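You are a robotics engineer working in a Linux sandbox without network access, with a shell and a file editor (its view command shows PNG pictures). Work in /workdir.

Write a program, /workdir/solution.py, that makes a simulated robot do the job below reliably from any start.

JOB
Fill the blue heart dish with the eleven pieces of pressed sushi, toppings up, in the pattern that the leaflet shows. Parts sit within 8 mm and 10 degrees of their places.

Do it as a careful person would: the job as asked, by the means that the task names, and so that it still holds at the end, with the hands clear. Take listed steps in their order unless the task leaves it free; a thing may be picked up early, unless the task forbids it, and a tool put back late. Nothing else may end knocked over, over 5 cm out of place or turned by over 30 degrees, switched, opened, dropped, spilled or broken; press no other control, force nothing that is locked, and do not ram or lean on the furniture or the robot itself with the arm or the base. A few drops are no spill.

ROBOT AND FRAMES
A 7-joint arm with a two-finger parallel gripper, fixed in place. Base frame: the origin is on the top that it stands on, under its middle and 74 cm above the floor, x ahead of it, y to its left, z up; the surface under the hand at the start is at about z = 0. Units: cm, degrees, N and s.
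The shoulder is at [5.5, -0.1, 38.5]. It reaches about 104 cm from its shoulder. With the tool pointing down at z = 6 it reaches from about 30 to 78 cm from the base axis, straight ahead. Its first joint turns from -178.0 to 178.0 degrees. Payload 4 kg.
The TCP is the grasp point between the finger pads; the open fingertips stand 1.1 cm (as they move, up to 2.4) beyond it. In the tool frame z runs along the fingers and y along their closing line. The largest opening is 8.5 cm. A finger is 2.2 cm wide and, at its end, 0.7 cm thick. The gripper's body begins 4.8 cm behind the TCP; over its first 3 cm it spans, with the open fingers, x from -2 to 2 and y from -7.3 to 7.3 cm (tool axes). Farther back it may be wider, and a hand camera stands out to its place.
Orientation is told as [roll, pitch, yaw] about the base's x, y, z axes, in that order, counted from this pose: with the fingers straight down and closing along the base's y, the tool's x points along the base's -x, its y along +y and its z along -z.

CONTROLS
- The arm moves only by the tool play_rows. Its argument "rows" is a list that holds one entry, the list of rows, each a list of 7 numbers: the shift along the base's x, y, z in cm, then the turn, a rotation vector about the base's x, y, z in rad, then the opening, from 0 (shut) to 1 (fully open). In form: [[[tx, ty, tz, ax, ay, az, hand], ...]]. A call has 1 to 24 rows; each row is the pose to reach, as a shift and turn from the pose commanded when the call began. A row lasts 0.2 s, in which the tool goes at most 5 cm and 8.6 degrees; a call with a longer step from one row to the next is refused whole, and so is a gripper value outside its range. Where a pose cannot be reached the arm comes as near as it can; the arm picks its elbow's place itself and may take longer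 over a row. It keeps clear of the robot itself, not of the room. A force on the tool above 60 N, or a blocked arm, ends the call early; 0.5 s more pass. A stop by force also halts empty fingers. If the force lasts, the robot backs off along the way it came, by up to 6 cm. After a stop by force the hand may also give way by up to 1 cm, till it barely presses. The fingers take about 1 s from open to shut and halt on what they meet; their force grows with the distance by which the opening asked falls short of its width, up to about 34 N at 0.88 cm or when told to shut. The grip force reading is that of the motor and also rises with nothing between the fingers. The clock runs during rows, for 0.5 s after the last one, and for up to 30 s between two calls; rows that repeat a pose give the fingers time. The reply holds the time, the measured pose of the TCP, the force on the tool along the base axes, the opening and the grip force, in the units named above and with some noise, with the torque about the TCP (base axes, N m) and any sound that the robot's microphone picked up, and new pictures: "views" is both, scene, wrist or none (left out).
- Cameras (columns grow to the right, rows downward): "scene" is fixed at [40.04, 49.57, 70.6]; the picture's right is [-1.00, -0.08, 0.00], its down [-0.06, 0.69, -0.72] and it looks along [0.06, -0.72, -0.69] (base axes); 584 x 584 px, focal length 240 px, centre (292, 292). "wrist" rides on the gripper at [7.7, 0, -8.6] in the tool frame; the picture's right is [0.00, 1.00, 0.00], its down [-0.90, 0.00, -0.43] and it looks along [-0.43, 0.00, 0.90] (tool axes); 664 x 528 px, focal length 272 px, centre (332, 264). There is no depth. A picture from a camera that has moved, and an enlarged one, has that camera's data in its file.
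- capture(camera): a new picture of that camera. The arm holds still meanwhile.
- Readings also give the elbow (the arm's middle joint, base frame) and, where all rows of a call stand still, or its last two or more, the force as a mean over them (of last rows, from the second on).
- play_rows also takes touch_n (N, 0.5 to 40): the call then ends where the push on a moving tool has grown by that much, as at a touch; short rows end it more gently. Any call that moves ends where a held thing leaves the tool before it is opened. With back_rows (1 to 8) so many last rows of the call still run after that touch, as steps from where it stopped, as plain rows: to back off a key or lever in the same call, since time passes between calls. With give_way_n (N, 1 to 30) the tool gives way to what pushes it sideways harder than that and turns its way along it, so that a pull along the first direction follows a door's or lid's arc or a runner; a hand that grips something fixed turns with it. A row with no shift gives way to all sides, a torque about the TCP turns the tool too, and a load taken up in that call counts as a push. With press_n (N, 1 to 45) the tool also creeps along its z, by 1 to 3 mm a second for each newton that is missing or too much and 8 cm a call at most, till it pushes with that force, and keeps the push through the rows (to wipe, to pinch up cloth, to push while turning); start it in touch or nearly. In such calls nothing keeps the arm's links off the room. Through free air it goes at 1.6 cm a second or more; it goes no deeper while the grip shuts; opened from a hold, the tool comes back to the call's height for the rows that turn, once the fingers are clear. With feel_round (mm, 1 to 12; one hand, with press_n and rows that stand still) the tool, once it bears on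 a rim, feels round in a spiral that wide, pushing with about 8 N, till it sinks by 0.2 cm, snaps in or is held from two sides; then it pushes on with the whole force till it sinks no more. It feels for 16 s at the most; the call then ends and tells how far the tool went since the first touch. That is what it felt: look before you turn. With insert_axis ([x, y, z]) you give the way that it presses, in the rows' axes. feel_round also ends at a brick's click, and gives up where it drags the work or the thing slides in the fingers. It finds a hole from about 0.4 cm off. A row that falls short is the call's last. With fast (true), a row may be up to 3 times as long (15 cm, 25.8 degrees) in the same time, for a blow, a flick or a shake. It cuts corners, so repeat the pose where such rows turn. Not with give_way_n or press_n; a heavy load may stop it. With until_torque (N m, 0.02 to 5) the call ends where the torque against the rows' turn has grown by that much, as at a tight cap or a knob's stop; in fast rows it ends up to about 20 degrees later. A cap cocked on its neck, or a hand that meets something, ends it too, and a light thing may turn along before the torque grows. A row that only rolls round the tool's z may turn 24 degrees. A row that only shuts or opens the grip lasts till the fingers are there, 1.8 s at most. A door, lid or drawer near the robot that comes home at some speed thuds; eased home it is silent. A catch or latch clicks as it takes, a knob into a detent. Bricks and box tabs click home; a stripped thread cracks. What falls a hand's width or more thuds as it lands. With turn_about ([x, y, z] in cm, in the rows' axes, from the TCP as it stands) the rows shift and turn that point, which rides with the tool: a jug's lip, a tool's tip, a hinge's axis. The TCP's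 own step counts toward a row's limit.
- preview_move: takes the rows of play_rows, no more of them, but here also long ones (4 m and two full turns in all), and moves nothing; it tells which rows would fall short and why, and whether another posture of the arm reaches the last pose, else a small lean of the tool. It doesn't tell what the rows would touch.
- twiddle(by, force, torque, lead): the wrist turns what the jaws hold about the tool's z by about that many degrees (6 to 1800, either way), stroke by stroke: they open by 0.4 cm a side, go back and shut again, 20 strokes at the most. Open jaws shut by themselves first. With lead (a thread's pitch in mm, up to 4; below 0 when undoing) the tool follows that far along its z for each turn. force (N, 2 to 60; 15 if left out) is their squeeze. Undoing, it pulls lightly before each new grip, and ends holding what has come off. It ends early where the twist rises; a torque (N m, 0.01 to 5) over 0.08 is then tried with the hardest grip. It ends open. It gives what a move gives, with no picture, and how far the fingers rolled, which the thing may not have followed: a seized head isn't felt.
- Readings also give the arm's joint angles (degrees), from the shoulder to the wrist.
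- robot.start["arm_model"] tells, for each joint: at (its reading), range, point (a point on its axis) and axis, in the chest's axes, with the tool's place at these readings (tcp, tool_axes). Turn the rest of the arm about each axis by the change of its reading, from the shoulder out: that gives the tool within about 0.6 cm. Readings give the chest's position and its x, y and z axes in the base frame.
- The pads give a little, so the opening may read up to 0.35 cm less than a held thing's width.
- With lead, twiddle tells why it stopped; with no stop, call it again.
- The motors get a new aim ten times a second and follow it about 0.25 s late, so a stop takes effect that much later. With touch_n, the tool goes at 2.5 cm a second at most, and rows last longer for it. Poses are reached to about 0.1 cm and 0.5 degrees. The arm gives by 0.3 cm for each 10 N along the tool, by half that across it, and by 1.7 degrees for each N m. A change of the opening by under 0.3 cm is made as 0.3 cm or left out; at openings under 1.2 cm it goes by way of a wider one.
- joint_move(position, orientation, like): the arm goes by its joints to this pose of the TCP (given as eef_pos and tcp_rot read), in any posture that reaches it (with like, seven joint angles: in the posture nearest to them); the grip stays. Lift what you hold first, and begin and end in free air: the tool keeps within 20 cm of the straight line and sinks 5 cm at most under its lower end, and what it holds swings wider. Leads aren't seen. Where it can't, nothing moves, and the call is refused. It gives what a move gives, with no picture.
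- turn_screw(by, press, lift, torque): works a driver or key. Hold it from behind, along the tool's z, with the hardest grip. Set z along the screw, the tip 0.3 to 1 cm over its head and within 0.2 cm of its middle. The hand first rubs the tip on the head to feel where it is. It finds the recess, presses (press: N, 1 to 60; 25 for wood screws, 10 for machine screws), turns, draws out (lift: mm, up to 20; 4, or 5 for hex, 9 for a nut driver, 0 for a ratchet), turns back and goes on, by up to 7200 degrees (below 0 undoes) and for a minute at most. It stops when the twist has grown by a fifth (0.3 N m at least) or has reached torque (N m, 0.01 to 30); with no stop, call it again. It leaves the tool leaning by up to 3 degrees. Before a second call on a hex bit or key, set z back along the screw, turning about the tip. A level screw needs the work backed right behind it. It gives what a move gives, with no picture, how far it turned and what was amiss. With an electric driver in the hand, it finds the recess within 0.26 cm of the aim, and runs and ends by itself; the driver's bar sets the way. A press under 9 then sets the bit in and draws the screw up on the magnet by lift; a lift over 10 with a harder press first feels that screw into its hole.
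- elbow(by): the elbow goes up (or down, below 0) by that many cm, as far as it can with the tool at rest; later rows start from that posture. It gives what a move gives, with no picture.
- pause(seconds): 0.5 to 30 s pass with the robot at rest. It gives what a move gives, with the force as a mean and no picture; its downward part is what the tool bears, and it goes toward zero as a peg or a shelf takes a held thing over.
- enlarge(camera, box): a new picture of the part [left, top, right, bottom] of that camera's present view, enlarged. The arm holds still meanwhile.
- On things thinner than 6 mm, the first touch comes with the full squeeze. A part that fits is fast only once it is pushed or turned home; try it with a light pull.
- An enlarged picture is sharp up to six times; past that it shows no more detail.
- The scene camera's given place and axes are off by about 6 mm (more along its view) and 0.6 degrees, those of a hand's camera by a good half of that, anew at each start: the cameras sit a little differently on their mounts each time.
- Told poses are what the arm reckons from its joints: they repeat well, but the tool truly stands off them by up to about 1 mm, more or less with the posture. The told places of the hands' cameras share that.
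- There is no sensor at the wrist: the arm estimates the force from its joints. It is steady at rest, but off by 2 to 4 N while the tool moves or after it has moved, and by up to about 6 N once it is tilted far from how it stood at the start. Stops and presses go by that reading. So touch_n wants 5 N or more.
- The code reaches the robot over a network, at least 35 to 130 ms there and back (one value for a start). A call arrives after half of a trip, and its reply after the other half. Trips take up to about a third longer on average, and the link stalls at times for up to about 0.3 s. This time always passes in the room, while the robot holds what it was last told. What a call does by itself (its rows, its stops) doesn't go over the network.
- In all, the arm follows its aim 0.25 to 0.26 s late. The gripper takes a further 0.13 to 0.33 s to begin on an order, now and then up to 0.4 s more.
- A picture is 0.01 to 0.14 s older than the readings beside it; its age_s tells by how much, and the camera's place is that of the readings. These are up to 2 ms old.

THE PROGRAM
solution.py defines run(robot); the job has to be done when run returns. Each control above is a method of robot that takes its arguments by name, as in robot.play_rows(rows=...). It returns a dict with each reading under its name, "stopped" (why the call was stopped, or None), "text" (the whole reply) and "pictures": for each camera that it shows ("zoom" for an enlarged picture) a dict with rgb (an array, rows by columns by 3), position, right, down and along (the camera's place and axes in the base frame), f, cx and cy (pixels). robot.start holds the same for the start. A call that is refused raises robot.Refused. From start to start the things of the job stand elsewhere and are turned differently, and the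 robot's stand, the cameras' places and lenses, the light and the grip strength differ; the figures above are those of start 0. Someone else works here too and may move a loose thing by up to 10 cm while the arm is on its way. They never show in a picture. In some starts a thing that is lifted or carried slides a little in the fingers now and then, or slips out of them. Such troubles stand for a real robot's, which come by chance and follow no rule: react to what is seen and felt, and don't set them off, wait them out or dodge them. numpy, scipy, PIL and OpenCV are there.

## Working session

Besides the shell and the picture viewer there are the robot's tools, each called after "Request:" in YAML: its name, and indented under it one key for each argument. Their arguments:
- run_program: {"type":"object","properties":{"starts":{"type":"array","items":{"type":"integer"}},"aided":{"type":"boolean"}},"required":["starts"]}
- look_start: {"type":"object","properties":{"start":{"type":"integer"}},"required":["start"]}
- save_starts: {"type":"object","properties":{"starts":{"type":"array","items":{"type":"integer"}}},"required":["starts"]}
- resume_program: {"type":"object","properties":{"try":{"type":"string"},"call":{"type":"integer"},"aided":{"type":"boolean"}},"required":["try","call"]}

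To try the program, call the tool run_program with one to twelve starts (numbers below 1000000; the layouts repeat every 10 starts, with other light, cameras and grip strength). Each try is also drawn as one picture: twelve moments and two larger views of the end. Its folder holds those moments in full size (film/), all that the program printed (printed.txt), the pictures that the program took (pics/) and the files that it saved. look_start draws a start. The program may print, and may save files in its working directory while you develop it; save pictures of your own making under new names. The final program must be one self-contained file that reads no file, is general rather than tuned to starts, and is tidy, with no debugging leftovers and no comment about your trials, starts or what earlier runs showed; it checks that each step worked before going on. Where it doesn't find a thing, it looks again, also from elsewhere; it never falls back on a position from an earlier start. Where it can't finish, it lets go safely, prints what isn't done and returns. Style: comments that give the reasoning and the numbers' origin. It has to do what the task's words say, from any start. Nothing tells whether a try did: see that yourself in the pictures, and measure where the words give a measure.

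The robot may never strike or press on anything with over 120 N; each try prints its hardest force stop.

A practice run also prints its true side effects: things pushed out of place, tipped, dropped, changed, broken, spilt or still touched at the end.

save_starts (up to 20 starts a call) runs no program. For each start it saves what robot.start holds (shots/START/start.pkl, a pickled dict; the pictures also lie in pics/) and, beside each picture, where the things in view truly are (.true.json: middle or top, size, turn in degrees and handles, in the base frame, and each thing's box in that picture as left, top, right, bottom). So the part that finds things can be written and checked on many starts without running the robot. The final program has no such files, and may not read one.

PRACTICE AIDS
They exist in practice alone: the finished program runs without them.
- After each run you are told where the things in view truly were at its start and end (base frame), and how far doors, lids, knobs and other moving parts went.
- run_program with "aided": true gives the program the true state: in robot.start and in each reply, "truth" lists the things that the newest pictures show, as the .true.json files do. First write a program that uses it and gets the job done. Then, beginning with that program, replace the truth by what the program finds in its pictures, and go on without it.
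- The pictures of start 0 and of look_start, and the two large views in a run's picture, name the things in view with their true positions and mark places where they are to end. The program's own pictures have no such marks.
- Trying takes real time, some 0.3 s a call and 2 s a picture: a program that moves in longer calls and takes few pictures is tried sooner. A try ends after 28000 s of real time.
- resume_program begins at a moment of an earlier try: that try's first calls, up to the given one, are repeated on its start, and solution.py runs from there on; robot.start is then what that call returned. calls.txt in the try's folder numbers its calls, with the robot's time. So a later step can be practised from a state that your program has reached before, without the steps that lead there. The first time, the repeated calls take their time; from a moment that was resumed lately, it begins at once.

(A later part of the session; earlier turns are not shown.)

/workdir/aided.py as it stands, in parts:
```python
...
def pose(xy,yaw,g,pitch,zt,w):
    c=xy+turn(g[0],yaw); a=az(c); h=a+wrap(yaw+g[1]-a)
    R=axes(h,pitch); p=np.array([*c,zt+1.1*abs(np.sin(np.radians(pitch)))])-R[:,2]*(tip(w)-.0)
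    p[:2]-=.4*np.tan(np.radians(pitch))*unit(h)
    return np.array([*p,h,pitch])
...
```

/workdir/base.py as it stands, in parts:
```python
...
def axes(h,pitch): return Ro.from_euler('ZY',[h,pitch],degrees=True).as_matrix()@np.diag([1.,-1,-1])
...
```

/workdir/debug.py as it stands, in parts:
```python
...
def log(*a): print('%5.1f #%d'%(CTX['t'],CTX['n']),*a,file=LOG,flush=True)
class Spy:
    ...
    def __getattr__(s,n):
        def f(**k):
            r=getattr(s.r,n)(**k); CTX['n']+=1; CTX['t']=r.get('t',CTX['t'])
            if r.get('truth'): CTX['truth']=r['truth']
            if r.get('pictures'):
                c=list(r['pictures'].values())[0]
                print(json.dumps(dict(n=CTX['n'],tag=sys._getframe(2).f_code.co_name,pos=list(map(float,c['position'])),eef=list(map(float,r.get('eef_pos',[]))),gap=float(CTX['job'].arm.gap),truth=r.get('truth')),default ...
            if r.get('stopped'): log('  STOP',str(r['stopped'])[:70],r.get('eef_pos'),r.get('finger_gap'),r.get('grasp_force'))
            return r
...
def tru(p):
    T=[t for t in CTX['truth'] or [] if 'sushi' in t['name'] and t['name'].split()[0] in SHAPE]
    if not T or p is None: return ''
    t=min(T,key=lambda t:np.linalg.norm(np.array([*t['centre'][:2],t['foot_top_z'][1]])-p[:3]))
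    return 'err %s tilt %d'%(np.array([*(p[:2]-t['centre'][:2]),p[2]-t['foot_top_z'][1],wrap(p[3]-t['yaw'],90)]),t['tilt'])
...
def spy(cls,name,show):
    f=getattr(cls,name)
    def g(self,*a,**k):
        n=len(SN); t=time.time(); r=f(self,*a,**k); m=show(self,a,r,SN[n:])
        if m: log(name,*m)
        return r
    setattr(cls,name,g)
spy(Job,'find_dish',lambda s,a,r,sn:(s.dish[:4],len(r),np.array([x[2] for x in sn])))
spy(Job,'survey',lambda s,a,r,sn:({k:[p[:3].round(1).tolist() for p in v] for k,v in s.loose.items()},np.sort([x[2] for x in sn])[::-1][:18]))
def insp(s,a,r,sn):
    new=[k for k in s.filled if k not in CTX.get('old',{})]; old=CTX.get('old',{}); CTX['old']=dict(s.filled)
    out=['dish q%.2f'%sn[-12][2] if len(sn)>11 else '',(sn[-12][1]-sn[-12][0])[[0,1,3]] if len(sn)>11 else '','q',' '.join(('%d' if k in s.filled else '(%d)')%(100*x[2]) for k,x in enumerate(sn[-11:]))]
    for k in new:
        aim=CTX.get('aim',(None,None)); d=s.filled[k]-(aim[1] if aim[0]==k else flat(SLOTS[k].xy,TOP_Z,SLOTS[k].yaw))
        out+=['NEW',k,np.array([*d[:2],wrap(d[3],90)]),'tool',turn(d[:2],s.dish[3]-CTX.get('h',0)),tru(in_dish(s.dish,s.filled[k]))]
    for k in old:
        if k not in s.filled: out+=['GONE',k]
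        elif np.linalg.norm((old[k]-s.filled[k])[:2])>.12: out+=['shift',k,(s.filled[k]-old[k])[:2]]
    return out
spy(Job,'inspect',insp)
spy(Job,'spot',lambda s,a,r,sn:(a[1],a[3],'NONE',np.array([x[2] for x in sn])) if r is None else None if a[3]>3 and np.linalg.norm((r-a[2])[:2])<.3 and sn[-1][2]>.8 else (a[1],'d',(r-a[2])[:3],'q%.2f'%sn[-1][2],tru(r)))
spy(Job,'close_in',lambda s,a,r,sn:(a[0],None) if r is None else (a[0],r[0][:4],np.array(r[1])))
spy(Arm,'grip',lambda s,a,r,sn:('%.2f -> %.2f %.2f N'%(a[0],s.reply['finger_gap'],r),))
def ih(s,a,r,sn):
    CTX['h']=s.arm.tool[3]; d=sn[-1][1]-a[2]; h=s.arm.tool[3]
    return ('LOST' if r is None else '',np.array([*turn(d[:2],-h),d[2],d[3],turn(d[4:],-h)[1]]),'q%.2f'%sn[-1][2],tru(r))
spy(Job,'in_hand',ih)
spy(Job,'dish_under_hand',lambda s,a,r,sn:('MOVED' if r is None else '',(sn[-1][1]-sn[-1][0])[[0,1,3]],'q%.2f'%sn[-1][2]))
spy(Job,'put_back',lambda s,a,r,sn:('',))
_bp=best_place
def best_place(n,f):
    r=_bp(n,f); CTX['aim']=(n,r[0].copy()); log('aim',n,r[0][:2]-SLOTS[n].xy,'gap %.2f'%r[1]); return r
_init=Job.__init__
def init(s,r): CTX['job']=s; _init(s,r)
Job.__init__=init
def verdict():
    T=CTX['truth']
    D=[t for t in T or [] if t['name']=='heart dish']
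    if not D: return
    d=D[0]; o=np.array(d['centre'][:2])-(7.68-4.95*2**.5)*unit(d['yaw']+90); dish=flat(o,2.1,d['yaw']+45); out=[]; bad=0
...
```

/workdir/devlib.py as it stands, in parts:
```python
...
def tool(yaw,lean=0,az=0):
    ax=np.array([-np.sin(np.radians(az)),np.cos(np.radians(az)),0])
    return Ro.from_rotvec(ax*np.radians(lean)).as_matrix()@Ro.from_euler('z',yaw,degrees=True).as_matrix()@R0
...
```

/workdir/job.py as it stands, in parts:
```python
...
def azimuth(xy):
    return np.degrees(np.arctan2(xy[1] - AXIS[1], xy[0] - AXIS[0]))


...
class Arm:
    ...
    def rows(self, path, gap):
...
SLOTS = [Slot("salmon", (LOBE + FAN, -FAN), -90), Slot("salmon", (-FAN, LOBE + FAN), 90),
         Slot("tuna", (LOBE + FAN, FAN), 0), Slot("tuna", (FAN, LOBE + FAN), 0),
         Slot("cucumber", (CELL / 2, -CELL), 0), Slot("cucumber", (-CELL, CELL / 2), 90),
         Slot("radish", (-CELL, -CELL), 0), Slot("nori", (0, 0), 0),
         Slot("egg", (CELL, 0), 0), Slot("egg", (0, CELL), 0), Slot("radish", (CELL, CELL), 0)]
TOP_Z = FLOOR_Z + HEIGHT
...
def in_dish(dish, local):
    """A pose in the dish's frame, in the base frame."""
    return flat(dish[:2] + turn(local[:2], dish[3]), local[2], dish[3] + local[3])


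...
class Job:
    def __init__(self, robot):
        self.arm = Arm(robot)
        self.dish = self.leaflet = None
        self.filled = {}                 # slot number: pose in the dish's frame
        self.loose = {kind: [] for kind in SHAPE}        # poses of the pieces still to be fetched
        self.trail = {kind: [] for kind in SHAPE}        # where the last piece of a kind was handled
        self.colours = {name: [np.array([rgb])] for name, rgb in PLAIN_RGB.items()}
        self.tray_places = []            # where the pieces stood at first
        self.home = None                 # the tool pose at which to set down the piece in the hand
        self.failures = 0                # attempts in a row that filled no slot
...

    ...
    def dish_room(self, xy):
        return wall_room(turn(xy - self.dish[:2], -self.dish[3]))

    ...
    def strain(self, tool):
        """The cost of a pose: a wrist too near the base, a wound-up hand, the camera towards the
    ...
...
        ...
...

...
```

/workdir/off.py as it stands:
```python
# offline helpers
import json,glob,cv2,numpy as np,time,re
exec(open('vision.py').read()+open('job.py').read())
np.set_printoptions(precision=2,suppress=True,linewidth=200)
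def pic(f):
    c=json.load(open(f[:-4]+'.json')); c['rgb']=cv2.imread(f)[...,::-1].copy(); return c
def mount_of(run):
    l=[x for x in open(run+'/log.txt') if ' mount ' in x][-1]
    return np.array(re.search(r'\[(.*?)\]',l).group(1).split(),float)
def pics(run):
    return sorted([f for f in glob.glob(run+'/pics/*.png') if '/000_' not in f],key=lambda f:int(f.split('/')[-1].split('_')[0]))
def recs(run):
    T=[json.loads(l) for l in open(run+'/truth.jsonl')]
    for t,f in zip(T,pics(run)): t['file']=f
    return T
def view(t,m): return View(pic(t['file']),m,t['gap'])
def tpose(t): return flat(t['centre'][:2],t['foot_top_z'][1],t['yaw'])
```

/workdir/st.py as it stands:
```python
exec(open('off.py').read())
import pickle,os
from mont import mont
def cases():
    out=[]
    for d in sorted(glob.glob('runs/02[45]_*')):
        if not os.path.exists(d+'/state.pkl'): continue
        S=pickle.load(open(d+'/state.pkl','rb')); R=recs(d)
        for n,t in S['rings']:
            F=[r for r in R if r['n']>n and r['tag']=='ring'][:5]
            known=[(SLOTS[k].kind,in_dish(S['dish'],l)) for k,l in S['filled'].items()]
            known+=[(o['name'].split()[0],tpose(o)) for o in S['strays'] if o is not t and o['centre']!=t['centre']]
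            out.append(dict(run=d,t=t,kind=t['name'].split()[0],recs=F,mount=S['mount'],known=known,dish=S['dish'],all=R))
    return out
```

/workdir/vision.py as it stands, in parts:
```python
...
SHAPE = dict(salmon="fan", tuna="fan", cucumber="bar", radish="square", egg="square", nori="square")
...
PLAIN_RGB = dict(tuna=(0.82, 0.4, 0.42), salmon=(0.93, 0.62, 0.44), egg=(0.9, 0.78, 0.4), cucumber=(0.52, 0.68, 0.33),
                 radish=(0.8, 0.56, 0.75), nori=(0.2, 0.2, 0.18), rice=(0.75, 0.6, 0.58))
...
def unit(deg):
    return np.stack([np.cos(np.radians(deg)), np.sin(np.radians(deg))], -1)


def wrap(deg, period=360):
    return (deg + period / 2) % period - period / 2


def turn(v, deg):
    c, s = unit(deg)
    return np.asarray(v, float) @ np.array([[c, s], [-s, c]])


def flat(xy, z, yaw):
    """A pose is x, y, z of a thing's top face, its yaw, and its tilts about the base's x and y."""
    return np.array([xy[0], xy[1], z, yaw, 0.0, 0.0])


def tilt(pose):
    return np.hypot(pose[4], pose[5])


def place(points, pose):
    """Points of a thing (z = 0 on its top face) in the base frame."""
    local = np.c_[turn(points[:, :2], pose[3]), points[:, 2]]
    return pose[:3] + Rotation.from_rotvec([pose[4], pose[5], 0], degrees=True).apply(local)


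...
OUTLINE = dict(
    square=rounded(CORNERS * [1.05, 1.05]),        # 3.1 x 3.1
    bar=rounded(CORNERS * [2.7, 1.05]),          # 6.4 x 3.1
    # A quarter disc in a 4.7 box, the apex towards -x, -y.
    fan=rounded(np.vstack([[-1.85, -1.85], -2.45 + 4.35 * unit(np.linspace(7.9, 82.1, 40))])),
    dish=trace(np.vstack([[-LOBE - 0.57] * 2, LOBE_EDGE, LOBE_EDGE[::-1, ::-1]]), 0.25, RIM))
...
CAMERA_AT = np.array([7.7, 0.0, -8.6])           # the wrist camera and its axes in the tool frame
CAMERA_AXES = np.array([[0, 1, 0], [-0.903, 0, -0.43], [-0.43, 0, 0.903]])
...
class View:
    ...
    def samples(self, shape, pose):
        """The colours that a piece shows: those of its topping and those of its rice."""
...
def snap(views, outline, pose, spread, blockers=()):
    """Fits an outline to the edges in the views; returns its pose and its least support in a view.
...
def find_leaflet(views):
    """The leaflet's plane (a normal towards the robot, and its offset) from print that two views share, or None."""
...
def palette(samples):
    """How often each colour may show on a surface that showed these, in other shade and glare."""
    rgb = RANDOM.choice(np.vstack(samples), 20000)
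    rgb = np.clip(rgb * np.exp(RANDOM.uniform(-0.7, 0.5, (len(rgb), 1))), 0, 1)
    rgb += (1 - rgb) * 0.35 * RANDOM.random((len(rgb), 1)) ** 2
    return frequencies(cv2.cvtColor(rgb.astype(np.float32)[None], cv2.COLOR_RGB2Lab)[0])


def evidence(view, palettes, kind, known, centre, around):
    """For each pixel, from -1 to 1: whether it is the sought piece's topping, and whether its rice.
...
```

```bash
        """Comes to rest just over a piece. Someone may be moving it, so it has to show at the same
        place from further up and from there. Returns its pose and the grasp, or None."""
        arm, kind = self.arm, SLOTS[number].kind
        shape = SHAPE[kind]
        for _ in range(6):
            self.trail[kind] = [pose[:2]]
            grasp = self.try_out(pose, number)
            if grasp is None:
                return None
            arm.travel(drawn_back(tool_for(shape, pose, *grasp[1:4]), 11), 12, gap=HOLD[shape].width + PLAY)
            before, pose = pose, self.spot(arm.look(), kind, pose, 10.5)
            if pose is None:
                return None
            if np.linalg.norm(pose[:2] - before[:2]) > 0.7 or abs(pose[3] - before[3]) > 12:
                continue
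            arm.go(drawn_back(tool_for(shape, pose, *grasp[1:4]), 4))
            view = arm.look(pose[:3], 5)
            closer = self.spot(view, kind, pose, 2)
            if closer is not None and np.linalg.norm(closer[:2] - pose[:2]) < 0.4:
                for name, samples in zip((kind, "rice"), view.samples(shape, closer)):
                    self.colours[name].append(samples)
                return closer, grasp
        return None

    def pick(self, tool, width, rise, spare):
        """Goes down from rise over a pose, or to within spare of it, and closes until the motor feels the piece."""
        arm = self.arm
        if not arm.go(drawn_back(tool, rise), step=2):
            return False
        if not arm.go(tool, step=1, touch_n=8):          # a tray's rim, say
            arm.go(drawn_back(arm.tool, 0.4), step=1)
        if np.linalg.norm(arm.tool[:3] - tool[:3]) < spare:
            # A piece may be narrower than drawn, or dented; one that slipped is held a little harder.
            for squeeze in SQUEEZE + 0.02 * min(self.failures, 3) + 0.05 * np.arange(6):
                arm.go(arm.tool, gap=width - squeeze)
                if arm.feels():
                    self.home = arm.tool
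                    return True
                arm.go(arm.tool, gap=width + PLAY)       # the jaws make no steps under 0.3
        arm.go(drawn_back(arm.tool, rise), step=2)
        return False

    # -- setting it in

    def in_hand(self, view, kind, expected, side):
        """The held piece's pose, or None. The pads keep it centred and narrow it by up to 0.3; it
        mainly slides down, and may turn."""
        shape, ahead, across = SHAPE[kind], unit(self.arm.tool[3]), unit(self.arm.tool[3] + 90)
        points, normals, sort = OUTLINE[shape]
        line = np.r_[unit(side + 90), 0]
        inwards = np.outer((points - [*HOLD[shape].at, 0]) @ line, line) / HOLD[shape].width
        spread = [[*(0.12 * ahead), 0, 0, 0, 0], [*(0.1 * across), 0, 0, 0, 0], [0, 0, 0.45, 0, 0, 0],
                  [0, 0, 0, 3, 0, 0], [0, 0, 0, 0, *(2 * across)]]
        pose, support = max((snap([view], Outline(points - by * inwards, normals, sort), expected, spread)
                             for by in (0.05, 0.17, 0.3)), key=lambda fit: fit[1])
        if support > 0.6 and view.coloured_like(kind, pose, burnt=True):
            return pose
        if not self.arm.feels():
            self.home = None
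        # If the light hides the piece time after time, it is set in by feel; the check after that remains.
        return expected if self.home is not None and self.failures > 1 else None

    def dish_under_hand(self, view, held):
        """The dish's pose from what shows of its rim and its pieces, or None if it has been moved."""
        parts = [OUTLINE["dish"]]
        for number, local in self.filled.items():
            points, normals, sort = OUTLINE[SHAPE[SLOTS[number].kind]]
            parts.append((place(points, local - [0, 0, RIM_Z, 0, 0, 0]), place(normals, local * [0, 0, 0, 1, 0, 0]), sort))
        whole = Outline(*map(np.concatenate, zip(*parts)))
        dish, support = snap([view], whole, self.dish, [0.08, 0.08, 0, 0.3, 0, 0], self.blockers() + [held])
        return dish if support > 0.48 else self.dish if self.failures > 1 else None

    def set_in(self, number, grasp, depth):
        """Carries the held piece to its slot and lets go. False if it is still held, or was lost."""
        arm, kind = self.arm, SLOTS[number].kind
        shape = SHAPE[kind]
        local = best_place(number, self.filled) + [0, 0, 0, grasp.spin, 0, 0]
        expected = at_height(in_dish(self.dish, local), CARRY_TIPS + dip(grasp.pitch) + depth)
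        hover = tool_for(shape, expected, grasp.side, grasp.pitch, depth)
        self.trail[kind] = list(np.linspace(hover[:2], arm.tool[:2], 3))
        arm.go(shifted(arm.tool, 0, 0, 1), step=1)
        if not arm.go(drawn_back(arm.tool, max(0, hover[2] - arm.tool[2])), hover, step=3):
            return False
        view = arm.look(expected[:3] + [*(1.5 * unit(hover[3])), 0], 8)
        held = self.in_hand(view, kind, shifted(expected, 0, 0, -0.25), grasp.side)
        dish = None if held is None else self.dish_under_hand(view, (shape, held))
        if dish is None:
            return False
        target = in_dish(dish, local)
        twist = target[3] - held[3]
        tips = self.lowest_tips(shape, target, grasp.side)
        down = min(CARRY_TIPS - max(tips, RIM_Z + 0.13), held[2] - TOP_Z - 0.1)
        above = np.array([*(target[:2] + turn(hover[:2] - held[:2], twist)), hover[2] - 0.1, hover[3] + twist, *hover[4:]])
        arm.go(above, step=1)
        arm.go(at_height(above, hover[2] - down), step=0.6)
        # A piece that has caught on something is pushed up or tilted in the fingers.
        expected = flat(target[:2], held[2] - down, target[3])
        lowered = self.in_hand(arm.look(expected[:3], 5), kind, expected, grasp.side)
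        fits = lowered is not None and lowered[2] < expected[2] + 0.35 and np.linalg.norm(lowered[:2] - expected[:2]) < 0.35
        if fits:
            arm.go(arm.tool, arm.tool, gap=HOLD[shape].width + 0.7)
            self.home = None
        arm.go(above, step=1.5)
        return fits

    def set_down(self):
        """Sets down whatever is in the hand at its home, slowly and by touch, and clears it."""
        if self.home is not None:
            arm, home, self.home = self.arm, self.home, None
            z = max(arm.tool[2], home[2] + 4.5)
            arm.go(at_height(arm.tool, z), drawn_back(home, z - home[2]), drawn_back(home, 2), step=3)
            arm.go(shifted(home, 0, 0, 0.1), step=0.6, touch_n=8)
            arm.go(arm.tool, arm.tool, gap=min(arm.gap + PLAY, FULL_GAP))
            arm.go(drawn_back(arm.tool, 5), step=2)

    def fill(self):
        """One attempt at the next slot."""
        number, pose = self.choose()
        shape, found = SHAPE[SLOTS[number].kind], self.close_in(number, pose)
        if found is None:
            return
        pose, grasp = found
        tool = tool_for(shape, pose, *grasp[1:4])
        if self.pick(tool, HOLD[shape].width, grasp.depth + 0.5, grasp.depth - 0.6) \
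                and self.set_in(number, grasp, grasp.depth - (self.arm.tool[2] - tool[2])):
            aslant = self.arm.look(self.slot_pose(number)[:3], 5)
            self.inspect([*self.filled, number])
            # From above, a piece that rests on an edge looks much like one that is down.
            if number in self.filled and snap([aslant], sunk(shape), in_dish(self.dish, self.filled[number]),
                                              [0.06, 0.06, 0, 0.5, 0, 0])[1] < 0.6:
                del self.filled[number]
        else:
            self.set_down()
            self.look_at_dish()
        self.failures = 0 if number in self.filled else self.failures + 1

    # -- getting a piece back

    def ring(self, centre):
        """Enlarged views of a place from all round."""
        arm, views = self.arm, []
        for out, left, swing in RING[::arm.hand()]:
            xy = centre[:2] + turn([out, left], azimuth(centre)) - AXIS
            arm.travel(arm.over(AXIS + xy * min(1, FAR / np.linalg.norm(xy)), HIGH, swing), HIGH, step=4.5)
            views.append(arm.look(centre, 8))
        return views

    def hunt(self, kind):
        """The pose of a piece that is not where it should be: sought where it was last handled, in
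        the dish, and then all over the table. A likely blob from above gets a closer look."""
        arm, shape, tried = self.arm, SHAPE[kind], []
        palettes = {name: palette(samples) for name, samples in self.colours.items()}
        places = self.trail[kind] + [self.dish_middle()[:2]]
        for xy in places + sorted(STATIONS[:12], key=lambda xy: np.linalg.norm(xy - places[0])):
            arm.travel(arm.over(xy, HIGH), HIGH, gap=FULL_GAP, step=4.5)
            centre = np.r_[xy, TRAY_Z + HEIGHT]
            view = arm.look(centre, 13)
            blobs = cv2.GaussianBlur(evidence(view, palettes, kind, self.known(), centre, 0).max(2), (0, 0),
                                     0.7 * view.scale(centre), borderType=cv2.BORDER_CONSTANT)
            peaks = np.argwhere((blobs == maximum_filter(blobs, int(3 * view.scale(centre)))) & (blobs > 0.15))
            for ray in view.rays(peaks[np.argsort(-blobs[tuple(peaks.T)])][:2, ::-1]):
                centre = view.eye + ray * (centre[2] - view.eye[2]) / ray[2]
                if any(np.linalg.norm(centre - other) < 1.5 for other in tried):
                    continue
                tried.append(centre)
                views = self.ring(centre)
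                maps = [evidence(v, palettes, kind, self.known(), centre, 4.5) for v in views]
                pose, merit = locate(views, maps, shape, centre)
                if merit > 0.35 and tilt(pose) < 12:     # the top's edges tell it more finely
                    return snap(views, sunk(shape), pose, [0.15, 0.15, 0.15, 3, 3, 3])[0]
                if merit > 0.35:
                    return pose
        raise GiveUp(f"a {kind} piece is not to be found")

    def clearance(self, tool, width):
        points = tool[:3] + hand_points(width) @ tool_axes(tool).T
        return (points[:, 2] - self.ground(points[:, :2])).min()

    def grips(self, shape, pose):
        """Ways to grip a piece however it lies: cost, tool pose and width. The nearer to its middle the
        pads lie, the less it swings between them, so the tips go as far past that as there is room."""
        for at, line, width, cost in LINES[shape]:
            middle, end = place(np.array([[*at, -HEIGHT / 2]]) + [[0, 0, 0], line], pose)
            for y, pitch in product(np.outer([1, -1], end - middle) / np.linalg.norm(line), range(-45, 31, 5)):
                heading = azimuth(middle) + wrap(np.degrees(np.arctan2(-y[0], y[1])) - azimuth(middle))
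                tips = np.array([*middle, heading, pitch, np.degrees(np.arcsin(y[2].clip(-1, 1)))])
                for past in (0.8, 0.55, 0.3, 0.05, -0.2, -0.45) if abs(tips[5]) < 40 else ():
                    tool = shifted(tips, *(tool_axes(tips)[:, 2] * (past - fingertip(width))))
                    if self.clearance(tool, width) > 0.15:
                        yield cost + self.strain(tool) + (pitch / 12) ** 2 + (tips[5] / 10) ** 2 + 15 * (0.8 - past), tool, width
                        break

    def relay(self, kind, pose):
        """Takes a piece to a free place on a tray and pitches it towards upright on the way.

        A piece tilted by under 53 degrees falls upright by itself, so 30 may be left. One that lies
        on its topping can only be brought onto its side in one go, and needs a second."""
        arm, shape = self.arm, SHAPE[kind]
        body = place(SKIN[shape].points, pose)
        frame = place(np.eye(3), pose) - pose[:3]        # the piece's own axes, as rows

        def carried(grip, xy, swing, pitch):
            """The tool pose that holds the piece 0.4 over a tray at xy, and the piece's axes there."""
            tool = np.array([0, 0, 0, azimuth(xy) + swing, pitch, 0])
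            rotation = tool_axes(grip) @ tool_axes(tool).T
            points = (body - grip[:3]) @ rotation
            return shifted(tool, *(xy - points.mean(0)[:2]), TRAY_Z + 0.4 - points[:, 2].min()), frame @ rotation

        turns = []
        for (cost, grip, width), pitch in product(list(self.grips(shape, pose)), range(-50, 26, 5)):
            left = np.degrees(np.arccos(carried(grip, pose[:2], 0, pitch)[1][2, 2].clip(-1, 1)))
            outcome = 0.02 * left ** 2 if left < 35 else 60 + 0.02 * (left - 90) ** 2
            turns.append((cost + outcome + (pitch / 12) ** 2, grip, width, pitch))
        places = [xy for xy in self.tray_places + [pose[:2]] if not self.is_taken(xy, 3.5) and self.dish_room(xy) < -4]
        options = []
        for (cost, grip, width, pitch), xy, swing in product(sorted(turns, key=lambda t: t[0])[:40], places, range(-150, 151, 30)):
            end, way = carried(grip, xy, swing, pitch)[0], np.linalg.norm(xy - pose[:2])
            options.append((cost + self.strain(end) + 0.1 * way + 20 * (way < 2), grip, width, xy, swing, pitch))
        for _, grip, width, xy, swing, pitch in sorted(options, key=lambda o: o[0])[:150]:
            end, axes = carried(grip, xy, swing, pitch)
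            lands = flat(xy, TRAY_Z + HEIGHT, np.degrees(np.arctan2(axes[0, 1], axes[0, 0])))
            # The hand turns about the vertical while it is upright, for then it sweeps least.
            ways = [drawn_back(grip, 9), grip, shifted(grip, 0, 0, 6), in_reach(at_height(grip * [1, 1, 1, 1, 0, 0], 11)),
                    in_reach(at_height(end * [1, 1, 1, 1, 0, 0], 11)), drawn_back(end, 4.5), end]
            if self.clearance(end, width) > 0 and all(self.plan(lands, k)[0].cost < TOO_HARD for k in self.wanted(kind)) \
                    and arm.reaches(ways, width + PLAY):
                break
        else:
            raise GiveUp(f"the fingers cannot get at a {kind} piece")
        self.trail[kind] = [pose[:2]]
        arm.travel(ways[0], 14, gap=width + PLAY)
        if self.pick(grip, width, 3, 1.2):
            self.trail[kind] = list(np.linspace(xy, pose[:2], 3))
            self.home = carried(arm.tool, xy, swing, pitch)[0]
            arm.go(shifted(arm.tool, 0, 0, 1.5), step=0.8)
            arm.go(*ways[2:-1], step=3)
            self.set_down()

    def recover(self):
        """Accounts for the missing pieces. One that cannot be fetched as it lies goes back to a tray,
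        the topmost first; so nothing is ever set in on top of a stray."""
        strays = []
        for kind in self.missing():
            pose = self.hunt(kind)
            slots = [k for k in self.wanted(kind) if self.in_slot(k, pose) is not None]
            level = flat(pose[:2], pose[2], pose[3])
            if slots:
                self.filled[slots[0]] = self.in_slot(slots[0], pose)
            elif tilt(pose) < 6 and self.dish_room(pose[:2]) < -2 and self.hunts[kind] < 3 \
                    and all(self.try_out(level, k) is not None for k in self.wanted(kind)):
                self.loose[kind].append(level)
                self.hunts[kind] += 1
            else:
                strays.append((kind, pose))
        if strays:
            kind, pose = max(strays, key=lambda stray: stray[1][2])
            self.hunts[kind] = 0
            self.relay(kind, pose)

    def work(self):
        views = self.find_dish()
        self.calibrate()
        self.survey(views)
        for _ in range(5 * len(SLOTS)):
            if len(self.filled) == len(SLOTS):
                return
            if self.missing():
                self.recover()
            else:
                self.fill()


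def run(robot):
    job = Job(robot)
    try:
        job.work()
    except (GiveUp, robot.Refused) as reason:
        print("Stopped:", reason)
    finally:
        job.set_down()
        job.arm.go(at_height(job.arm.tool, max(job.arm.tool[2], 16)))
    missing = [slot.kind for number, slot in enumerate(SLOTS) if number not in job.filled]
    print("Not in place: " + ", ".join(missing) if missing else "All eleven pieces are in place.")
E
python3 - <<'E'
s=open('/workdir/job.py').read()
s=s.replace('''        self.failures = 0                # attempts in a row that filled no slot
''','''        self.failures = 0                # attempts in a row that filled no slot
        self.hunts = {kind: 0 for kind in SHAPE}         # how often a kind was found again and left lying
''')
open('/workdir/job.py','w').write(s)
E
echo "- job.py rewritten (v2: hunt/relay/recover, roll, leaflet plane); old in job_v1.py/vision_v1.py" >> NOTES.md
```

```text
(no output)
```

```bash
cd /workdir && cat > t12.py <<'E'
exec(open('st.py').read())
class FR:
    start=dict(eef_pos=[35,0,32],tcp_rot=[0,0,0]); start['joint angles']=[0]*7
class Stop(Exception): pass
C=cases(); rng=np.random.default_rng(1); cache={}
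for ci,c in enumerate(C):
    job=Job(FR()); job.dish=c['dish']; t=c['t']; kind=c['kind']; shape=SHAPE[kind]
    if c['run'] not in cache:
        col={n:[np.array([r])] for n,r in PLAIN_RGB.items()}; pl=[]
        for r in c['all']:
            if r['tag']!='close_in' or 'zoom' not in r['file']: continue
            T=[t for t in r['truth'] if t['name'].split()[0] in SHAPE]
            v=view(r,c['mount']); tcp=v.eye-CAMERA_AT@CAMERA_AXES.T@v.axes
            o=min(T,key=lambda t:np.linalg.norm(np.array(t['centre'][:2])-tcp[:2])); k=o['name'].split()[0]; pl.append(np.array(o['centre'][:2]))
            p,q=snap([v],OUTLINE[SHAPE[k]],tpose(o),[.15,.15,.25,3,0,0])
            for n,s in zip((k,'rice'),v.samples(SHAPE[k],p)): col[n].append(s)
        cache[c['run']]=col,pl,find_leaflet([view(r,c['mount']) for r in c['all'][:14] if r['tag']=='stations'])
        print('leaflet',cache[c['run']][2])
    job.colours,job.tray_places,job.leaflet=cache[c['run']]
    job.known=lambda c=c:c['known']
    job.wanted=lambda k:[i for i,s in enumerate(SLOTS) if s.kind==k][:1]
    pal={n:palette(s) for n,s in job.colours.items()}
    V=[view(r,c['mount']) for r in c['recs']]; centre=np.array([*(t['centre'][:2]+rng.normal(0,.8,2)),2.7])
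    p,s=locate(V,[evidence(v,pal,kind,c['known'],centre,4.5) for v in V],shape,centre)
    pal0={n:palette([np.array([r])]) for n,r in PLAIN_RGB.items()}
    p0,s0=locate(V,[evidence(v,pal0,kind,c['known'],centre,4.5) for v in V],shape,centre)
    def reaches(w,g): print('   grip',w[1],'swing %d'%(w[1][3]-azimuth(w[1])),'end',w[-1],'swing %d'%(w[-1][3]-azimuth(w[-1])),'w',g-1); raise Stop
    job.arm.reaches=reaches; t0=time.time()
    print(ci,kind,'merit %.2f (plain %.2f tilt %d)'%(s,s0,tilt(p0)),'tilt %d/%d'%(tilt(p),t['tilt']),t['centre'])
    try: job.relay(kind,p)
    except Stop: pass
    except GiveUp as e: print('   GIVEUP',e)
    if time.time()-t0>5: print('   slow %.0f'%(time.time()-t0))
E
python3 t12.py
python3 - <<'E'
s=open('/workdir/debug.py').read()
a=s.index("def insp("); b=s.index("spy(Job,'spot'")
s=s[:a]+'''def insp(s,a,r,sn):
    new=[k for k in s.filled if k not in CTX.get('old',{})]; old=CTX.get('old',{}); CTX['old']=dict(s.filled)
    out=['q',' '.join('%d'%(100*x[2]) for x in sn)]
    for k in new:
        aim=CTX.get('aim',(None,None)); d=s.filled[k]-(aim[1] if aim[0]==k else flat(SLOTS[k].xy,TOP_Z,SLOTS[k].yaw))
        out+=['NEW',k,np.array([*d[:2],wrap(d[3],90)]),tru(in_dish(s.dish,s.filled[k]))]
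    for k in a[0]:
        if k not in s.filled: out+=['GONE',k]
        elif k in old and np.linalg.norm((old[k]-s.filled[k])[:2])>.15: out+=['shift',k,(s.filled[k]-old[k])[:2]]
    return out
spy(Job,'inspect',insp)
spy(Job,'fill',lambda s,a,r,sn:('NOTE failure %d'%s.failures if s.failures else '','last q%.2f'%sn[-1][2] if sn else ''))
spy(Job,'hunt',lambda s,a,r,sn:('NOTE',a[0],r,'tilt %d'%tilt(r),['%.2f'%x[2] for x in sn]))
spy(Job,'relay',lambda s,a,r,sn:('NOTE done',))
_lc=locate
def locate(v,m,shape,c):
    r=_lc(v,m,shape,c); mid=place(np.array([[0,0,-1.15]]),r[0])[0]
    T=[t for t in CTX['truth'] or [] if t['name'].split()[0] in SHAPE]
    t=min(T,key=lambda t:np.linalg.norm(t['centre']-mid)) if T else None
    log('NOTE locate',c,'merit %.2f tilt %d'%(r[1],tilt(r[0])),*((t['name'][:6],t['centre'],'err',mid-t['centre'],'tilt',t['tilt']) if t else ())); return r
_pk=Job.pick
def pk(s,tool,w,*a):
    r=_pk(s,tool,w,*a); log('pick' if sys._getframe(1).f_code.co_name=='fill' else 'NOTE relay pick',r if r else 'None',tool,'gap %.2f -> %.2f %.1f N'%(s.arm.gap,s.arm.reply['finger_gap'],s.arm.reply['grasp_force'])); return r
Job.pick=pk
_sd=Job.set_down
def sd(s):
    if s.home is not None: log('NOTE set_down',s.home)
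    _sd(s)
Job.set_down=sd
'''+s[b:]
s=s.replace("spy(Arm,'grip',lambda s,a,r,sn:('%.2f -> %.2f %.2f N'%(a[0],s.reply['finger_gap'],r),))\n","")
s=s.replace("spy(Job,'put_back',lambda s,a,r,sn:('',))\n","")
s=s.replace("""    CTX['h']=s.arm.tool[3]; d=sn[-1][1]-a[2]; h=s.arm.tool[3]
    return ('LOST' if r is None else '',np.array([*turn(d[:2],-h),d[2],d[3],turn(d[4:],-h)[1]]),'q%.2f'%sn[-1][2],tru(r))""","""    d=max(sn,key=lambda x:x[2])[1]-a[2]; h=s.arm.tool[3]
    return ('LOST' if r is None else '',np.array([*turn(d[:2],-h),d[2],d[3],turn(d[4:],-h)[1]]),'q',np.array([x[2] for x in sn]),tru(r))""")
s=s.replace("CTX['aim']=(n,r[0].copy()); log('aim',n,r[0][:2]-SLOTS[n].xy,'gap %.2f'%r[1]); return r","CTX['aim']=(n,r.copy()); return r")
s=s.replace("np.sort([x[2] for x in sn])[::-1][:18]))","s.leaflet))")
s=s.replace("            r=getattr(s.r,n)(**k);","            if n=='play_rows' and CTX.get('hook'): CTX['hook'](k)\n            r=getattr(s.r,n)(**k);")
open('/workdir/debug.py','w').write(s)
E
cat > slips.py <<'E'

# ---- dev: emulate slips by opening the jaws a little during a carry
RNG=np.random.default_rng(); LEFT=[int(SLIPS)]
def hook(k):
    f=sys._getframe(3); job=CTX['job']; rows=k['rows'][0]
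    if f.f_code.co_name!='set_in' or len(rows)<6 or np.linalg.norm(rows[-1][:2])<6 or LEFT[0]<=0 or RNG.random()>PROB: return
    LEFT[0]-=1
    d=np.array([abs(job.dish_room(job.arm.tool[:2]+r[:2])+1) for r in rows]); w=np.where(d<3,5.,1.); i=RNG.choice(len(rows),p=w/w.sum())
    for r in rows[max(0,i-3):]: r[6]+=.047
    log('NOTE EMULATED SLIP',i,len(rows))
CTX['hook']=hook
E
cat > build.sh <<'E'
cd /workdir
if [ "$1" = dev ]; then cat vision.py job.py debug.py > solution.py
elif [ "$1" = slips ]; then (cat vision.py job.py debug.py; echo "SLIPS=$2; PROB=$3"; cat slips.py) > solution.py
else cat vision.py job.py | grep -v 'self\.dbg' > solution.py; fi
python3 -c "import ast;ast.parse(open('solution.py').read())"
E
```

```text
leaflet (array([-0.62,  0.6 ,  0.5 ]), np.float64(-40.30315772723038))
0 egg merit 0.68 (plain -0.06 tilt 5) tilt 4/0 [38.5, -2.3, 4.3]
   grip [38.55 -2.45  5.77 12.57  0.    3.17] swing 16 end [58.11  3.98  3.57  4.39  0.    0.  ] swing 0 w 3.0999999999999996
1 nori merit 0.72 (plain 0.49 tilt 175) tilt 173/180 [33.2, -5.0, 2.0]
   grip [34.46 -5.12  3.88  9.89 30.    6.34] swing 20 end [  27.61  -25.43    4.18 -112.13  -45.      0.  ] swing -62 w 3.0999999999999996
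leaflet (array([-0.61,  0.61,  0.51]), np.float64(-38.55505107669206))
2 tuna merit 0.80 (plain 0.48 tilt 20) tilt 24/22 [43.3, -7.0, 2.7]
   grip [ 42.1   -6.59   4.25  72.64   5.   -17.47] swing 82 end [ 50.92  11.54   3.9   14.01 -10.     0.  ] swing 0 w 4.5
3 cucumber merit 0.68 (plain 0.21 tilt 87) tilt 90/90 [41.1, 4.2, 1.5]
   grip [ 40.97   4.45   2.69 115.15  25.     0.01] swing 107 end [ 50.63  11.99   3.06 -45.99 -50.     0.  ] swing -61 w 6.4
4 cucumber merit 0.63 (plain 0.23 tilt 86) tilt 89/90 [30.2, -11.1, 1.5]
   grip [  30.28  -11.19    2.55 -155.34    5.      0.1 ] swing -130 end [  21.56  -32.36    3.13 -125.41  -50.      0.  ] swing -61 w 6.4
leaflet (array([-0.6 ,  0.63,  0.49]), np.float64(-40.36573731677658))
5 egg merit 0.60 (plain -0.35 tilt 82) tilt 42/41 [35.5, -0.8, 2.0]
   GIVEUP the fingers cannot get at a egg piece
6 egg merit 0.72 (plain -0.50 tilt 94) tilt 24/25 [16.6, -25.8, 2.1]
   grip [  16.56  -25.77    3.39 -128.83    5.      6.64] swing -61 end [ 12.14 -29.57   3.55 -17.66 -15.     0.  ] swing 60 w 3.0999999999999996
7 nori merit 0.59 (plain 0.24 tilt 32) tilt 33/30 [39.5, -2.0, 1.8]
   grip [40.46 -1.6   4.52 36.6  15.    6.2 ] swing 39 end [41.26  8.67  4.93 13.84 25.    0.  ] swing 0 w 3.0999999999999996
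leaflet (array([-0.61,  0.62,  0.5 ]), np.float64(-39.44006274718649))
8 cucumber merit 0.57 (plain 0.22 tilt 89) tilt 88/90 [26.1, -13.2, 1.5]
   grip [ 26.44 -12.82   2.7   63.23  25.     0.08] swing 95 end [  25.95  -25.48    3.19 -113.3   -45.      0.  ] swing -61 w 6.4
9 radish merit 0.65 (plain 0.33 tilt 87) tilt 87/90 [41.6, 9.7, 1.6]
   grip [41.54 10.36  3.22 97.94 25.    0.18] swing 81 end [ 58.19  18.1    3.58  19.11 -45.     0.  ] swing 0 w 3.0999999999999996
10 radish merit 0.66 (plain 0.51 tilt 89) tilt 87/90 [36.3, -5.1, 2.4]
   grip [ 36.51  -6.08   4.91 -85.26  20.    -1.2 ] swing -73 end [ 23.47 -26.54   4.1    6.7  -50.     0.  ] swing 63 w 3.0999999999999996
11 egg merit 0.74 (plain -0.21 tilt 85) tilt 2/0 [35.6, -0.5, 2.0]
   grip [35.68 -0.6   3.54 84.04  0.   -0.32] swing 85 end [ 19.21 -21.67   3.57 -58.69   0.     0.  ] swing 0 w 3.0999999999999996
12 nori merit 0.64 (plain 0.54 tilt 89) tilt 90/90 [41.6, 4.0, 2.4]
   grip [  41.01    3.3     3.92 -133.63   30.      0.26] swing -139 end [ 60.54   8.32   3.54   8.66 -45.     0.  ] swing 0 w 3.0999999999999996
leaflet (array([-0.61,  0.61,  0.51]), np.float64(-38.35752159590288))
13 radish merit 0.62 (plain -0.01 tilt 80) tilt 89/90 [26.9, -14.4, 1.6]
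   grip [ 26.84 -14.49   3.18  -6.99   0.     4.93] swing 27 end [ 21.12 -21.95   3.91 -55.41   0.     0.  ] swing 0 w 3.0999999999999996
14 egg merit 0.53 (plain -0.13 tilt 7) tilt 2/0 [37.3, -5.0, 4.3]
   grip [37.11 -5.01  5.92 10.38  0.   -2.31] swing 19 end [56.28  4.22  3.54  4.77  0.    0.  ] swing 0 w 3.0999999999999996
15 egg merit 0.61 (plain -0.36 tilt 78) tilt 0/0 [36.7, -8.7, 2.0]
   GIVEUP the fingers cannot get at a egg piece
leaflet (array([-0.59,  0.62,  0.51]), np.float64(-38.82567010005326))
16 radish merit 0.68 (plain 0.58 tilt 2) tilt 1/0 [36.2, -13.3, 4.3]
   grip [ 35.93 -13.15   5.82 -11.74   0.    -1.05] swing 11 end [ 25.49 -27.13   3.53 -54.26   0.     0.  ] swing 0 w 3.0999999999999996
17 egg merit 0.59 (plain 0.40 tilt 86) tilt 87/90 [28.8, -12.4, 1.6]
   grip [ 28.6  -12.3    3.19   2.79   0.     2.69] swing 31 end [ 19.71 -21.75   3.94 -57.73   0.     0.  ] swing 0 w 3.0999999999999996
```

```bash
cd /workdir && python3 - <<'E'
s=open('job.py').read()
s=s.replace("""        self.colours = {name: [np.array([rgb])] for name, rgb in PLAIN_RGB.items()}
""","""        self.colours = {name: [rgb * RANDOM.lognormal(0, 0.06, (20, 3))] for name, rgb in PLAIN_RGB.items()}
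""")
s=s.replace("range(-50, 26, 5)):","range(-55, 26, 5)):")
s=s.replace("if left < 35 else","if left < 40 else")
s=s.replace("so 30 may be left","so 40 may be left")
s=s.replace("""            end, way = carried(grip, xy, swing, pitch)[0], np.linalg.norm(xy - pose[:2])
            options.append((cost + self.strain(end) + 0.1 * way + 20 * (way < 2), grip, width, xy, swing, pitch))
""","""            (end, axes), way = carried(grip, xy, swing, pitch), np.linalg.norm(xy - pose[:2])
            # Left on its side, it is easiest to stand up with the topping away from the robot.
            cost -= 15 * (axes[2, 2] < 0.7) * (axes[2, :2] @ unit(azimuth(xy)) - 1)
            options.append((cost + self.strain(end) + 0.1 * way + 20 * (way < 2), grip, width, xy, swing, pitch))
""")
open('job.py','w').write(s)
E
cat > ev.sh <<'E'
# events in logs
for d in "$@"; do echo "== $d $(grep -E 'VERDICT|real' $d/log.txt | cut -c1-110 | tr '\n' ' ')"; grep -E 'LOST|MOVED|NONE|STOP|GONE|shift|find_dish|Error|None|NOTE|File' $d/log.txt | tail -n +2 | sed -E 's/inspect q.*(GONE|shift)/inspect \1/; s/NOTE //; s/stopped in row//; s/  +/ /g' | cut -c1-${W:-130} | head -${N:-14}; done
E
bash build.sh slips 3 0.35
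```

```text
(no output)
```

Request:
run_program:
  starts: [117,118]
  aided: true

```text
start 117: the program ran to its end; ended at 417 s after 271 calls; force stops 0; side effects: none; picture: runs/027_start117/film.png
truly, at the start (base frame, cm): heart dish middle [35.9, -4.5, 1.1], turned -135.0 degrees; salmon sushi fan middle [56.0, 5.1, 1.6], turned -131.0 degrees; salmon sushi fan middle [13.0, -16.6, 1.6], turned -48.0 degrees; tuna sushi fan middle [18.8, -34.7, 1.6], turned -128.0 degrees; tuna sushi fan middle [54.2, 23.9, 1.6], turned -46.0 degrees; cucumber sushi bar middle [51.2, 12.2, 1.6], turned -137.0 degrees; cucumber sushi bar middle [7.8, -25.9, 1.6], turned -42.0 degrees; radish sushi square middle [64.0, 11.9, 1.6], turned -133.0 degrees; radish sushi square middle [25.2, -26.6, 1.6], turned -134.0 degrees; egg sushi square middle [45.8, 17.7, 1.6], turned -151.0 degrees; egg sushi square middle [18.7, -22.1, 1.6], turned -116.0 degrees; nori sushi square middle [59.2, 18.1, 1.6], turned -138.0 degrees; steel sushi tray middle [54.9, 14.8, 0.7], turned -141.0 degrees; napkin middle [68.4, 31.4, 2.3], its own corners [[67.9, 29.7, 0.1], [76.0, 26.1, 0.2], [65.6, 36.9, 5.3], [64.8, 41.1, 0.1]], 15% lying open; sushi heart leaflet middle [55.5, -23.1, 13.3], turned -134.0 degrees
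truly, at the end (base frame, cm): heart dish middle [35.9, -4.5, 1.1], turned -135.0 degrees; salmon sushi fan middle [33.1, -11.4, 2.0], turned -180.0 degrees; salmon sushi fan middle [42.6, -1.3, 2.0], turned 6.0 degrees; tuna sushi fan middle [18.8, -34.7, 1.6], turned -128.0 degrees; tuna sushi fan middle [45.5, 6.6, 2.1], turned -53.0 degrees; cucumber sushi bar middle [51.2, 12.2, 1.6], turned -137.0 degrees; cucumber sushi bar middle [7.8, -25.9, 1.6], turned -42.0 degrees; radish sushi square middle [64.0, 11.9, 1.6], turned -133.0 degrees; radish sushi square middle [25.2, -26.6, 1.6], turned -134.0 degrees; egg sushi square middle [45.8, 17.7, 1.6], turned -151.0 degrees; egg sushi square middle [18.7, -22.1, 1.6], turned -116.0 degrees; nori sushi square middle [59.2, 18.1, 1.6], turned -138.0 degrees; brown sushi tray middle [15.7, -25.5, 0.7], turned -128.0 degrees
Stopped: a tuna piece is not to be found
Not in place: tuna, tuna, cucumber, cucumber, radish, nori, egg, egg, radish

start 118: the program ran to its end; ended at 352 s after 242 calls; force stops 0; side effects: none; picture: runs/027_start118/film.png
truly, at the start (base frame, cm): heart dish middle [35.8, -5.2, 1.1], turned -163.0 degrees; salmon sushi fan middle [55.9, 4.1, 1.6], turned -127.0 degrees; salmon sushi fan middle [15.7, -16.3, 1.6], turned -57.0 degrees; tuna sushi fan middle [18.7, -35.1, 1.6], turned -137.0 degrees; tuna sushi fan middle [52.8, 22.7, 1.6], turned -42.0 degrees; cucumber sushi bar middle [50.6, 10.9, 1.6], turned -133.0 degrees; cucumber sushi bar middle [9.1, -24.7, 1.6], turned -51.0 degrees; radish sushi square middle [63.4, 11.4, 1.6], turned -129.0 degrees; radish sushi square middle [26.3, -28.0, 1.6], turned -143.0 degrees; egg sushi square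 middle [44.9, 16.0, 1.6], turned -147.0 degrees; egg sushi square middle [20.5, -22.6, 1.6], turned -125.0 degrees; nori sushi square middle [58.3, 17.3, 1.6], turned -134.0 degrees; sushi heart leaflet middle [59.0, -21.7, 13.3], turned -135.0 degrees; brown sushi tray middle [17.0, -25.5, 0.7], turned -137.0 degrees
truly, at the end (base frame, cm): heart dish middle [35.8, -5.2, 1.1], turned -163.0 degrees; salmon sushi fan middle [30.0, -10.2, 2.0], turned 154.0 degrees; salmon sushi fan middle [43.4, -5.7, 2.0], turned -26.0 degrees; tuna sushi fan middle [34.4, -12.3, 2.0], turned -117.0 degrees; tuna sushi fan middle [47.0, 7.9, 2.9], turned -56.0 degrees; cucumber sushi bar middle [50.6, 10.9, 1.6], turned -133.0 degrees; cucumber sushi bar middle [9.1, -24.7, 1.6], turned -51.0 degrees; radish sushi square middle [63.4, 11.4, 1.6], turned -129.0 degrees; radish sushi square middle [26.3, -28.0, 1.6], turned -143.0 degrees; egg sushi square middle [44.9, 16.0, 1.6], turned -147.0 degrees; egg sushi square middle [20.5, -22.6, 1.6], turned -125.0 degrees; nori sushi square middle [58.3, 17.3, 1.6], turned -134.0 degrees; brown sushi tray middle [17.0, -25.5, 0.7], turned -137.0 degrees
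Stopped: a tuna piece is not to be found
Not in place: tuna, cucumber, cucumber, radish, nori, egg, egg, radish
```

```bash
cd /workdir; W=170 N=26 bash ev.sh runs/027_*
```

```text
== runs/027_start117 417.4 #271 VERDICT FAIL 1.3/0 3.5/6 BAD2(tilt32 z4.4) 195.7/37 BAD3(tilt32 z4.4) 133.4/37 BAD4(tilt0 z2.7) 261 417.4 #271 real 666 s 
 93.3 #64 STOP 1: the held thing left the tool; the commanded pose is [12.15, -17.08, 3.48] 5.28 1.2
 97.0 #68 EMULATED SLIP 12 14
102.6 #72 in_hand LOST [ 0.07 0.05 -0.4 0.87 -0.18] q [0.23 0.17 0.16] 
104.0 #74 fill failure 1 last q0.77
120.7 #86 locate [31.02 -6.83 2.7 ] merit 0.42 tilt 27 salmon [32.8, -6.5, 3.1] err [ 0.03 -0.09 0.1 ] tilt 26
120.7 #86 hunt salmon [ 32.74 -6.07 4.22 -15.64 -27.03 -4.82] tilt 27 []
140.9 #94 relay pick True [ 32.15 -6.67 4.69 -62.68 -10. -8.74] gap 4.38 -> 4.15 17.6 N
141.5 #95 STOP 1: the held thing left the tool; the commanded pose is [32.12, -6.64, 5.32] 4.44 0.7
146.2 #97 set_down [ 12.71 -17.12 3.35 -67.59 15. 0. ]
151.2 #101 relay done
167.4 #113 locate [ 12.9 -17.59 2.7 ] merit 0.75 tilt 2 salmon [13.4, -16.3, 1.6] err [ 0.07 -0. 0.05] tilt 0
167.4 #113 hunt salmon [ 13.52 -16.32 2.8 -20.64 -0.79 2.74] tilt 2 ['0.55']
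186.0 #125 STOP 1: the held thing left the tool; the commanded pose is [12.93, -17.39, 4.0] 4.39 0.0
211.9 #147 EMULATED SLIP 10 15
217.8 #151 in_hand LOST [ 0.01 -0.08 0.42 0.01 0.18] q [0.13 0.12 0.13] 
219.2 #153 fill failure 1 last q0.90
237.3 #169 locate [44.95 7.2 2.7 ] merit 0.14 tilt 31 tuna s [45.5, 6.6, 2.1] err [0.15 0.02 0.08] tilt 32
260.2 #184 locate [68.58 27.3 2.7 ] merit -0.01 tilt 113 nori s [59.2, 18.1, 1.6] err [10.14 8.04 1.31] tilt 0
281.8 #196 locate [44.75 4.07 2.7 ] merit 0.04 tilt 31 tuna s [45.5, 6.6, 2.1] err [0.12 0.02 0.21] tilt 32
313.6 #216 locate [46.13 5.07 2.7 ] merit 0.14 tilt 31 tuna s [45.5, 6.6, 2.1] err [0.15 0.01 0.18] tilt 32
338.1 #230 locate [ 25.26 -29.36 2.7 ] merit -0.24 tilt 73 tuna s [18.8, -34.7, 1.6] err [-0.04 0.11 1.3 ] tilt 0
354.1 #240 locate [ 19.98 -36.9 2.7 ] merit 0.06 tilt 90 tuna s [18.8, -34.7, 1.6] err [-0.15 -1.65 0.75] tilt 0
381.8 #256 locate [66.26 32.94 2.7 ] merit -0.06 tilt 66 nori s [59.2, 18.1, 1.6] err [ 5.01 12.91 1.24] tilt 0
406.6 #268 locate [ 17.42 -37.52 2.7 ] merit 0.06 tilt 90 tuna s [18.8, -34.7, 1.6] err [-0.5 -1.62 0.74] tilt 0
== runs/027_start118 351.6 #242 VERDICT FAIL 2.7/2 2.0/2 1.3/1 BAD3(tilt0 z3.1) 69.2/1 BAD4(tilt0 z2.7) 241.9/-15 BAD5(tilt0 z2.7)  351.6 #242 real 586 s 
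123.1 #98 EMULATED SLIP 5 14
129.0 #102 in_hand LOST [-0. -0.05 0.24 0.54 -0.02] q [0.22 0.22 0.2 ] 
130.6 #104 fill failure 1 last q0.88
151.0 #120 locate [50.74 19.95 2.7 ] merit 0.78 tilt 3 tuna s [51.9, 20.4, 1.6] err [-0.03 -0.21 -0.19] tilt 0
151.0 #120 hunt tuna [ 51.9 20.25 2.69 -46.84 -0.28 2.96] tilt 2 ['0.79']
169.9 #132 STOP 1: the held thing left the tool; the commanded pose is [50.99, 20.23, 3.91] 4.4 0.7
170.7 #133 EMULATED SLIP 9 13
177.1 #137 in_hand LOST [-0.01 0.01 0.03 -0.07 -0.01] q [0.23 0.22 0.22] 
178.7 #139 fill failure 2 last q0.88
196.9 #153 locate [47.8 7.05 2.7 ] merit 0.19 tilt 49 tuna s [47.0, 7.9, 2.9] err [-0.05 -0.03 -0.11] tilt 48
216.6 #165 locate [64.31 30.61 2.7 ] merit -0.19 tilt 112 nori s [58.3, 17.3, 1.6] err [9.3 9.73 2.52] tilt 0
238.8 #177 locate [ 49.07 -21.12 2.7 ] merit -0.52 tilt 86 salmon [43.4, -5.7, 2.0] err [ 8.24 -15.78 2.04] tilt 0
260.7 #191 locate [46.57 9.39 2.7 ] merit 0.18 tilt 50 tuna s [47.0, 7.9, 2.9] err [-0.01 0.02 -0.3 ] tilt 48
281.9 #203 locate [ 29.53 -27.03 2.7 ] merit -0.47 tilt 93 radish [26.3, -28.0, 1.6] err [ 2.04 -0.85 1.8 ] tilt 0
302.0 #215 locate [46.66 10.89 2.7 ] merit 0.02 tilt 80 tuna s [47.0, 7.9, 2.9] err [0.52 0.24 0.03] tilt 48
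338.5 #237 locate [66.09 33.4 2.7 ] merit -0.15 tilt 117 nori s [58.3, 17.3, 1.6] err [ 6.36 17.25 1.67] tilt 0
```

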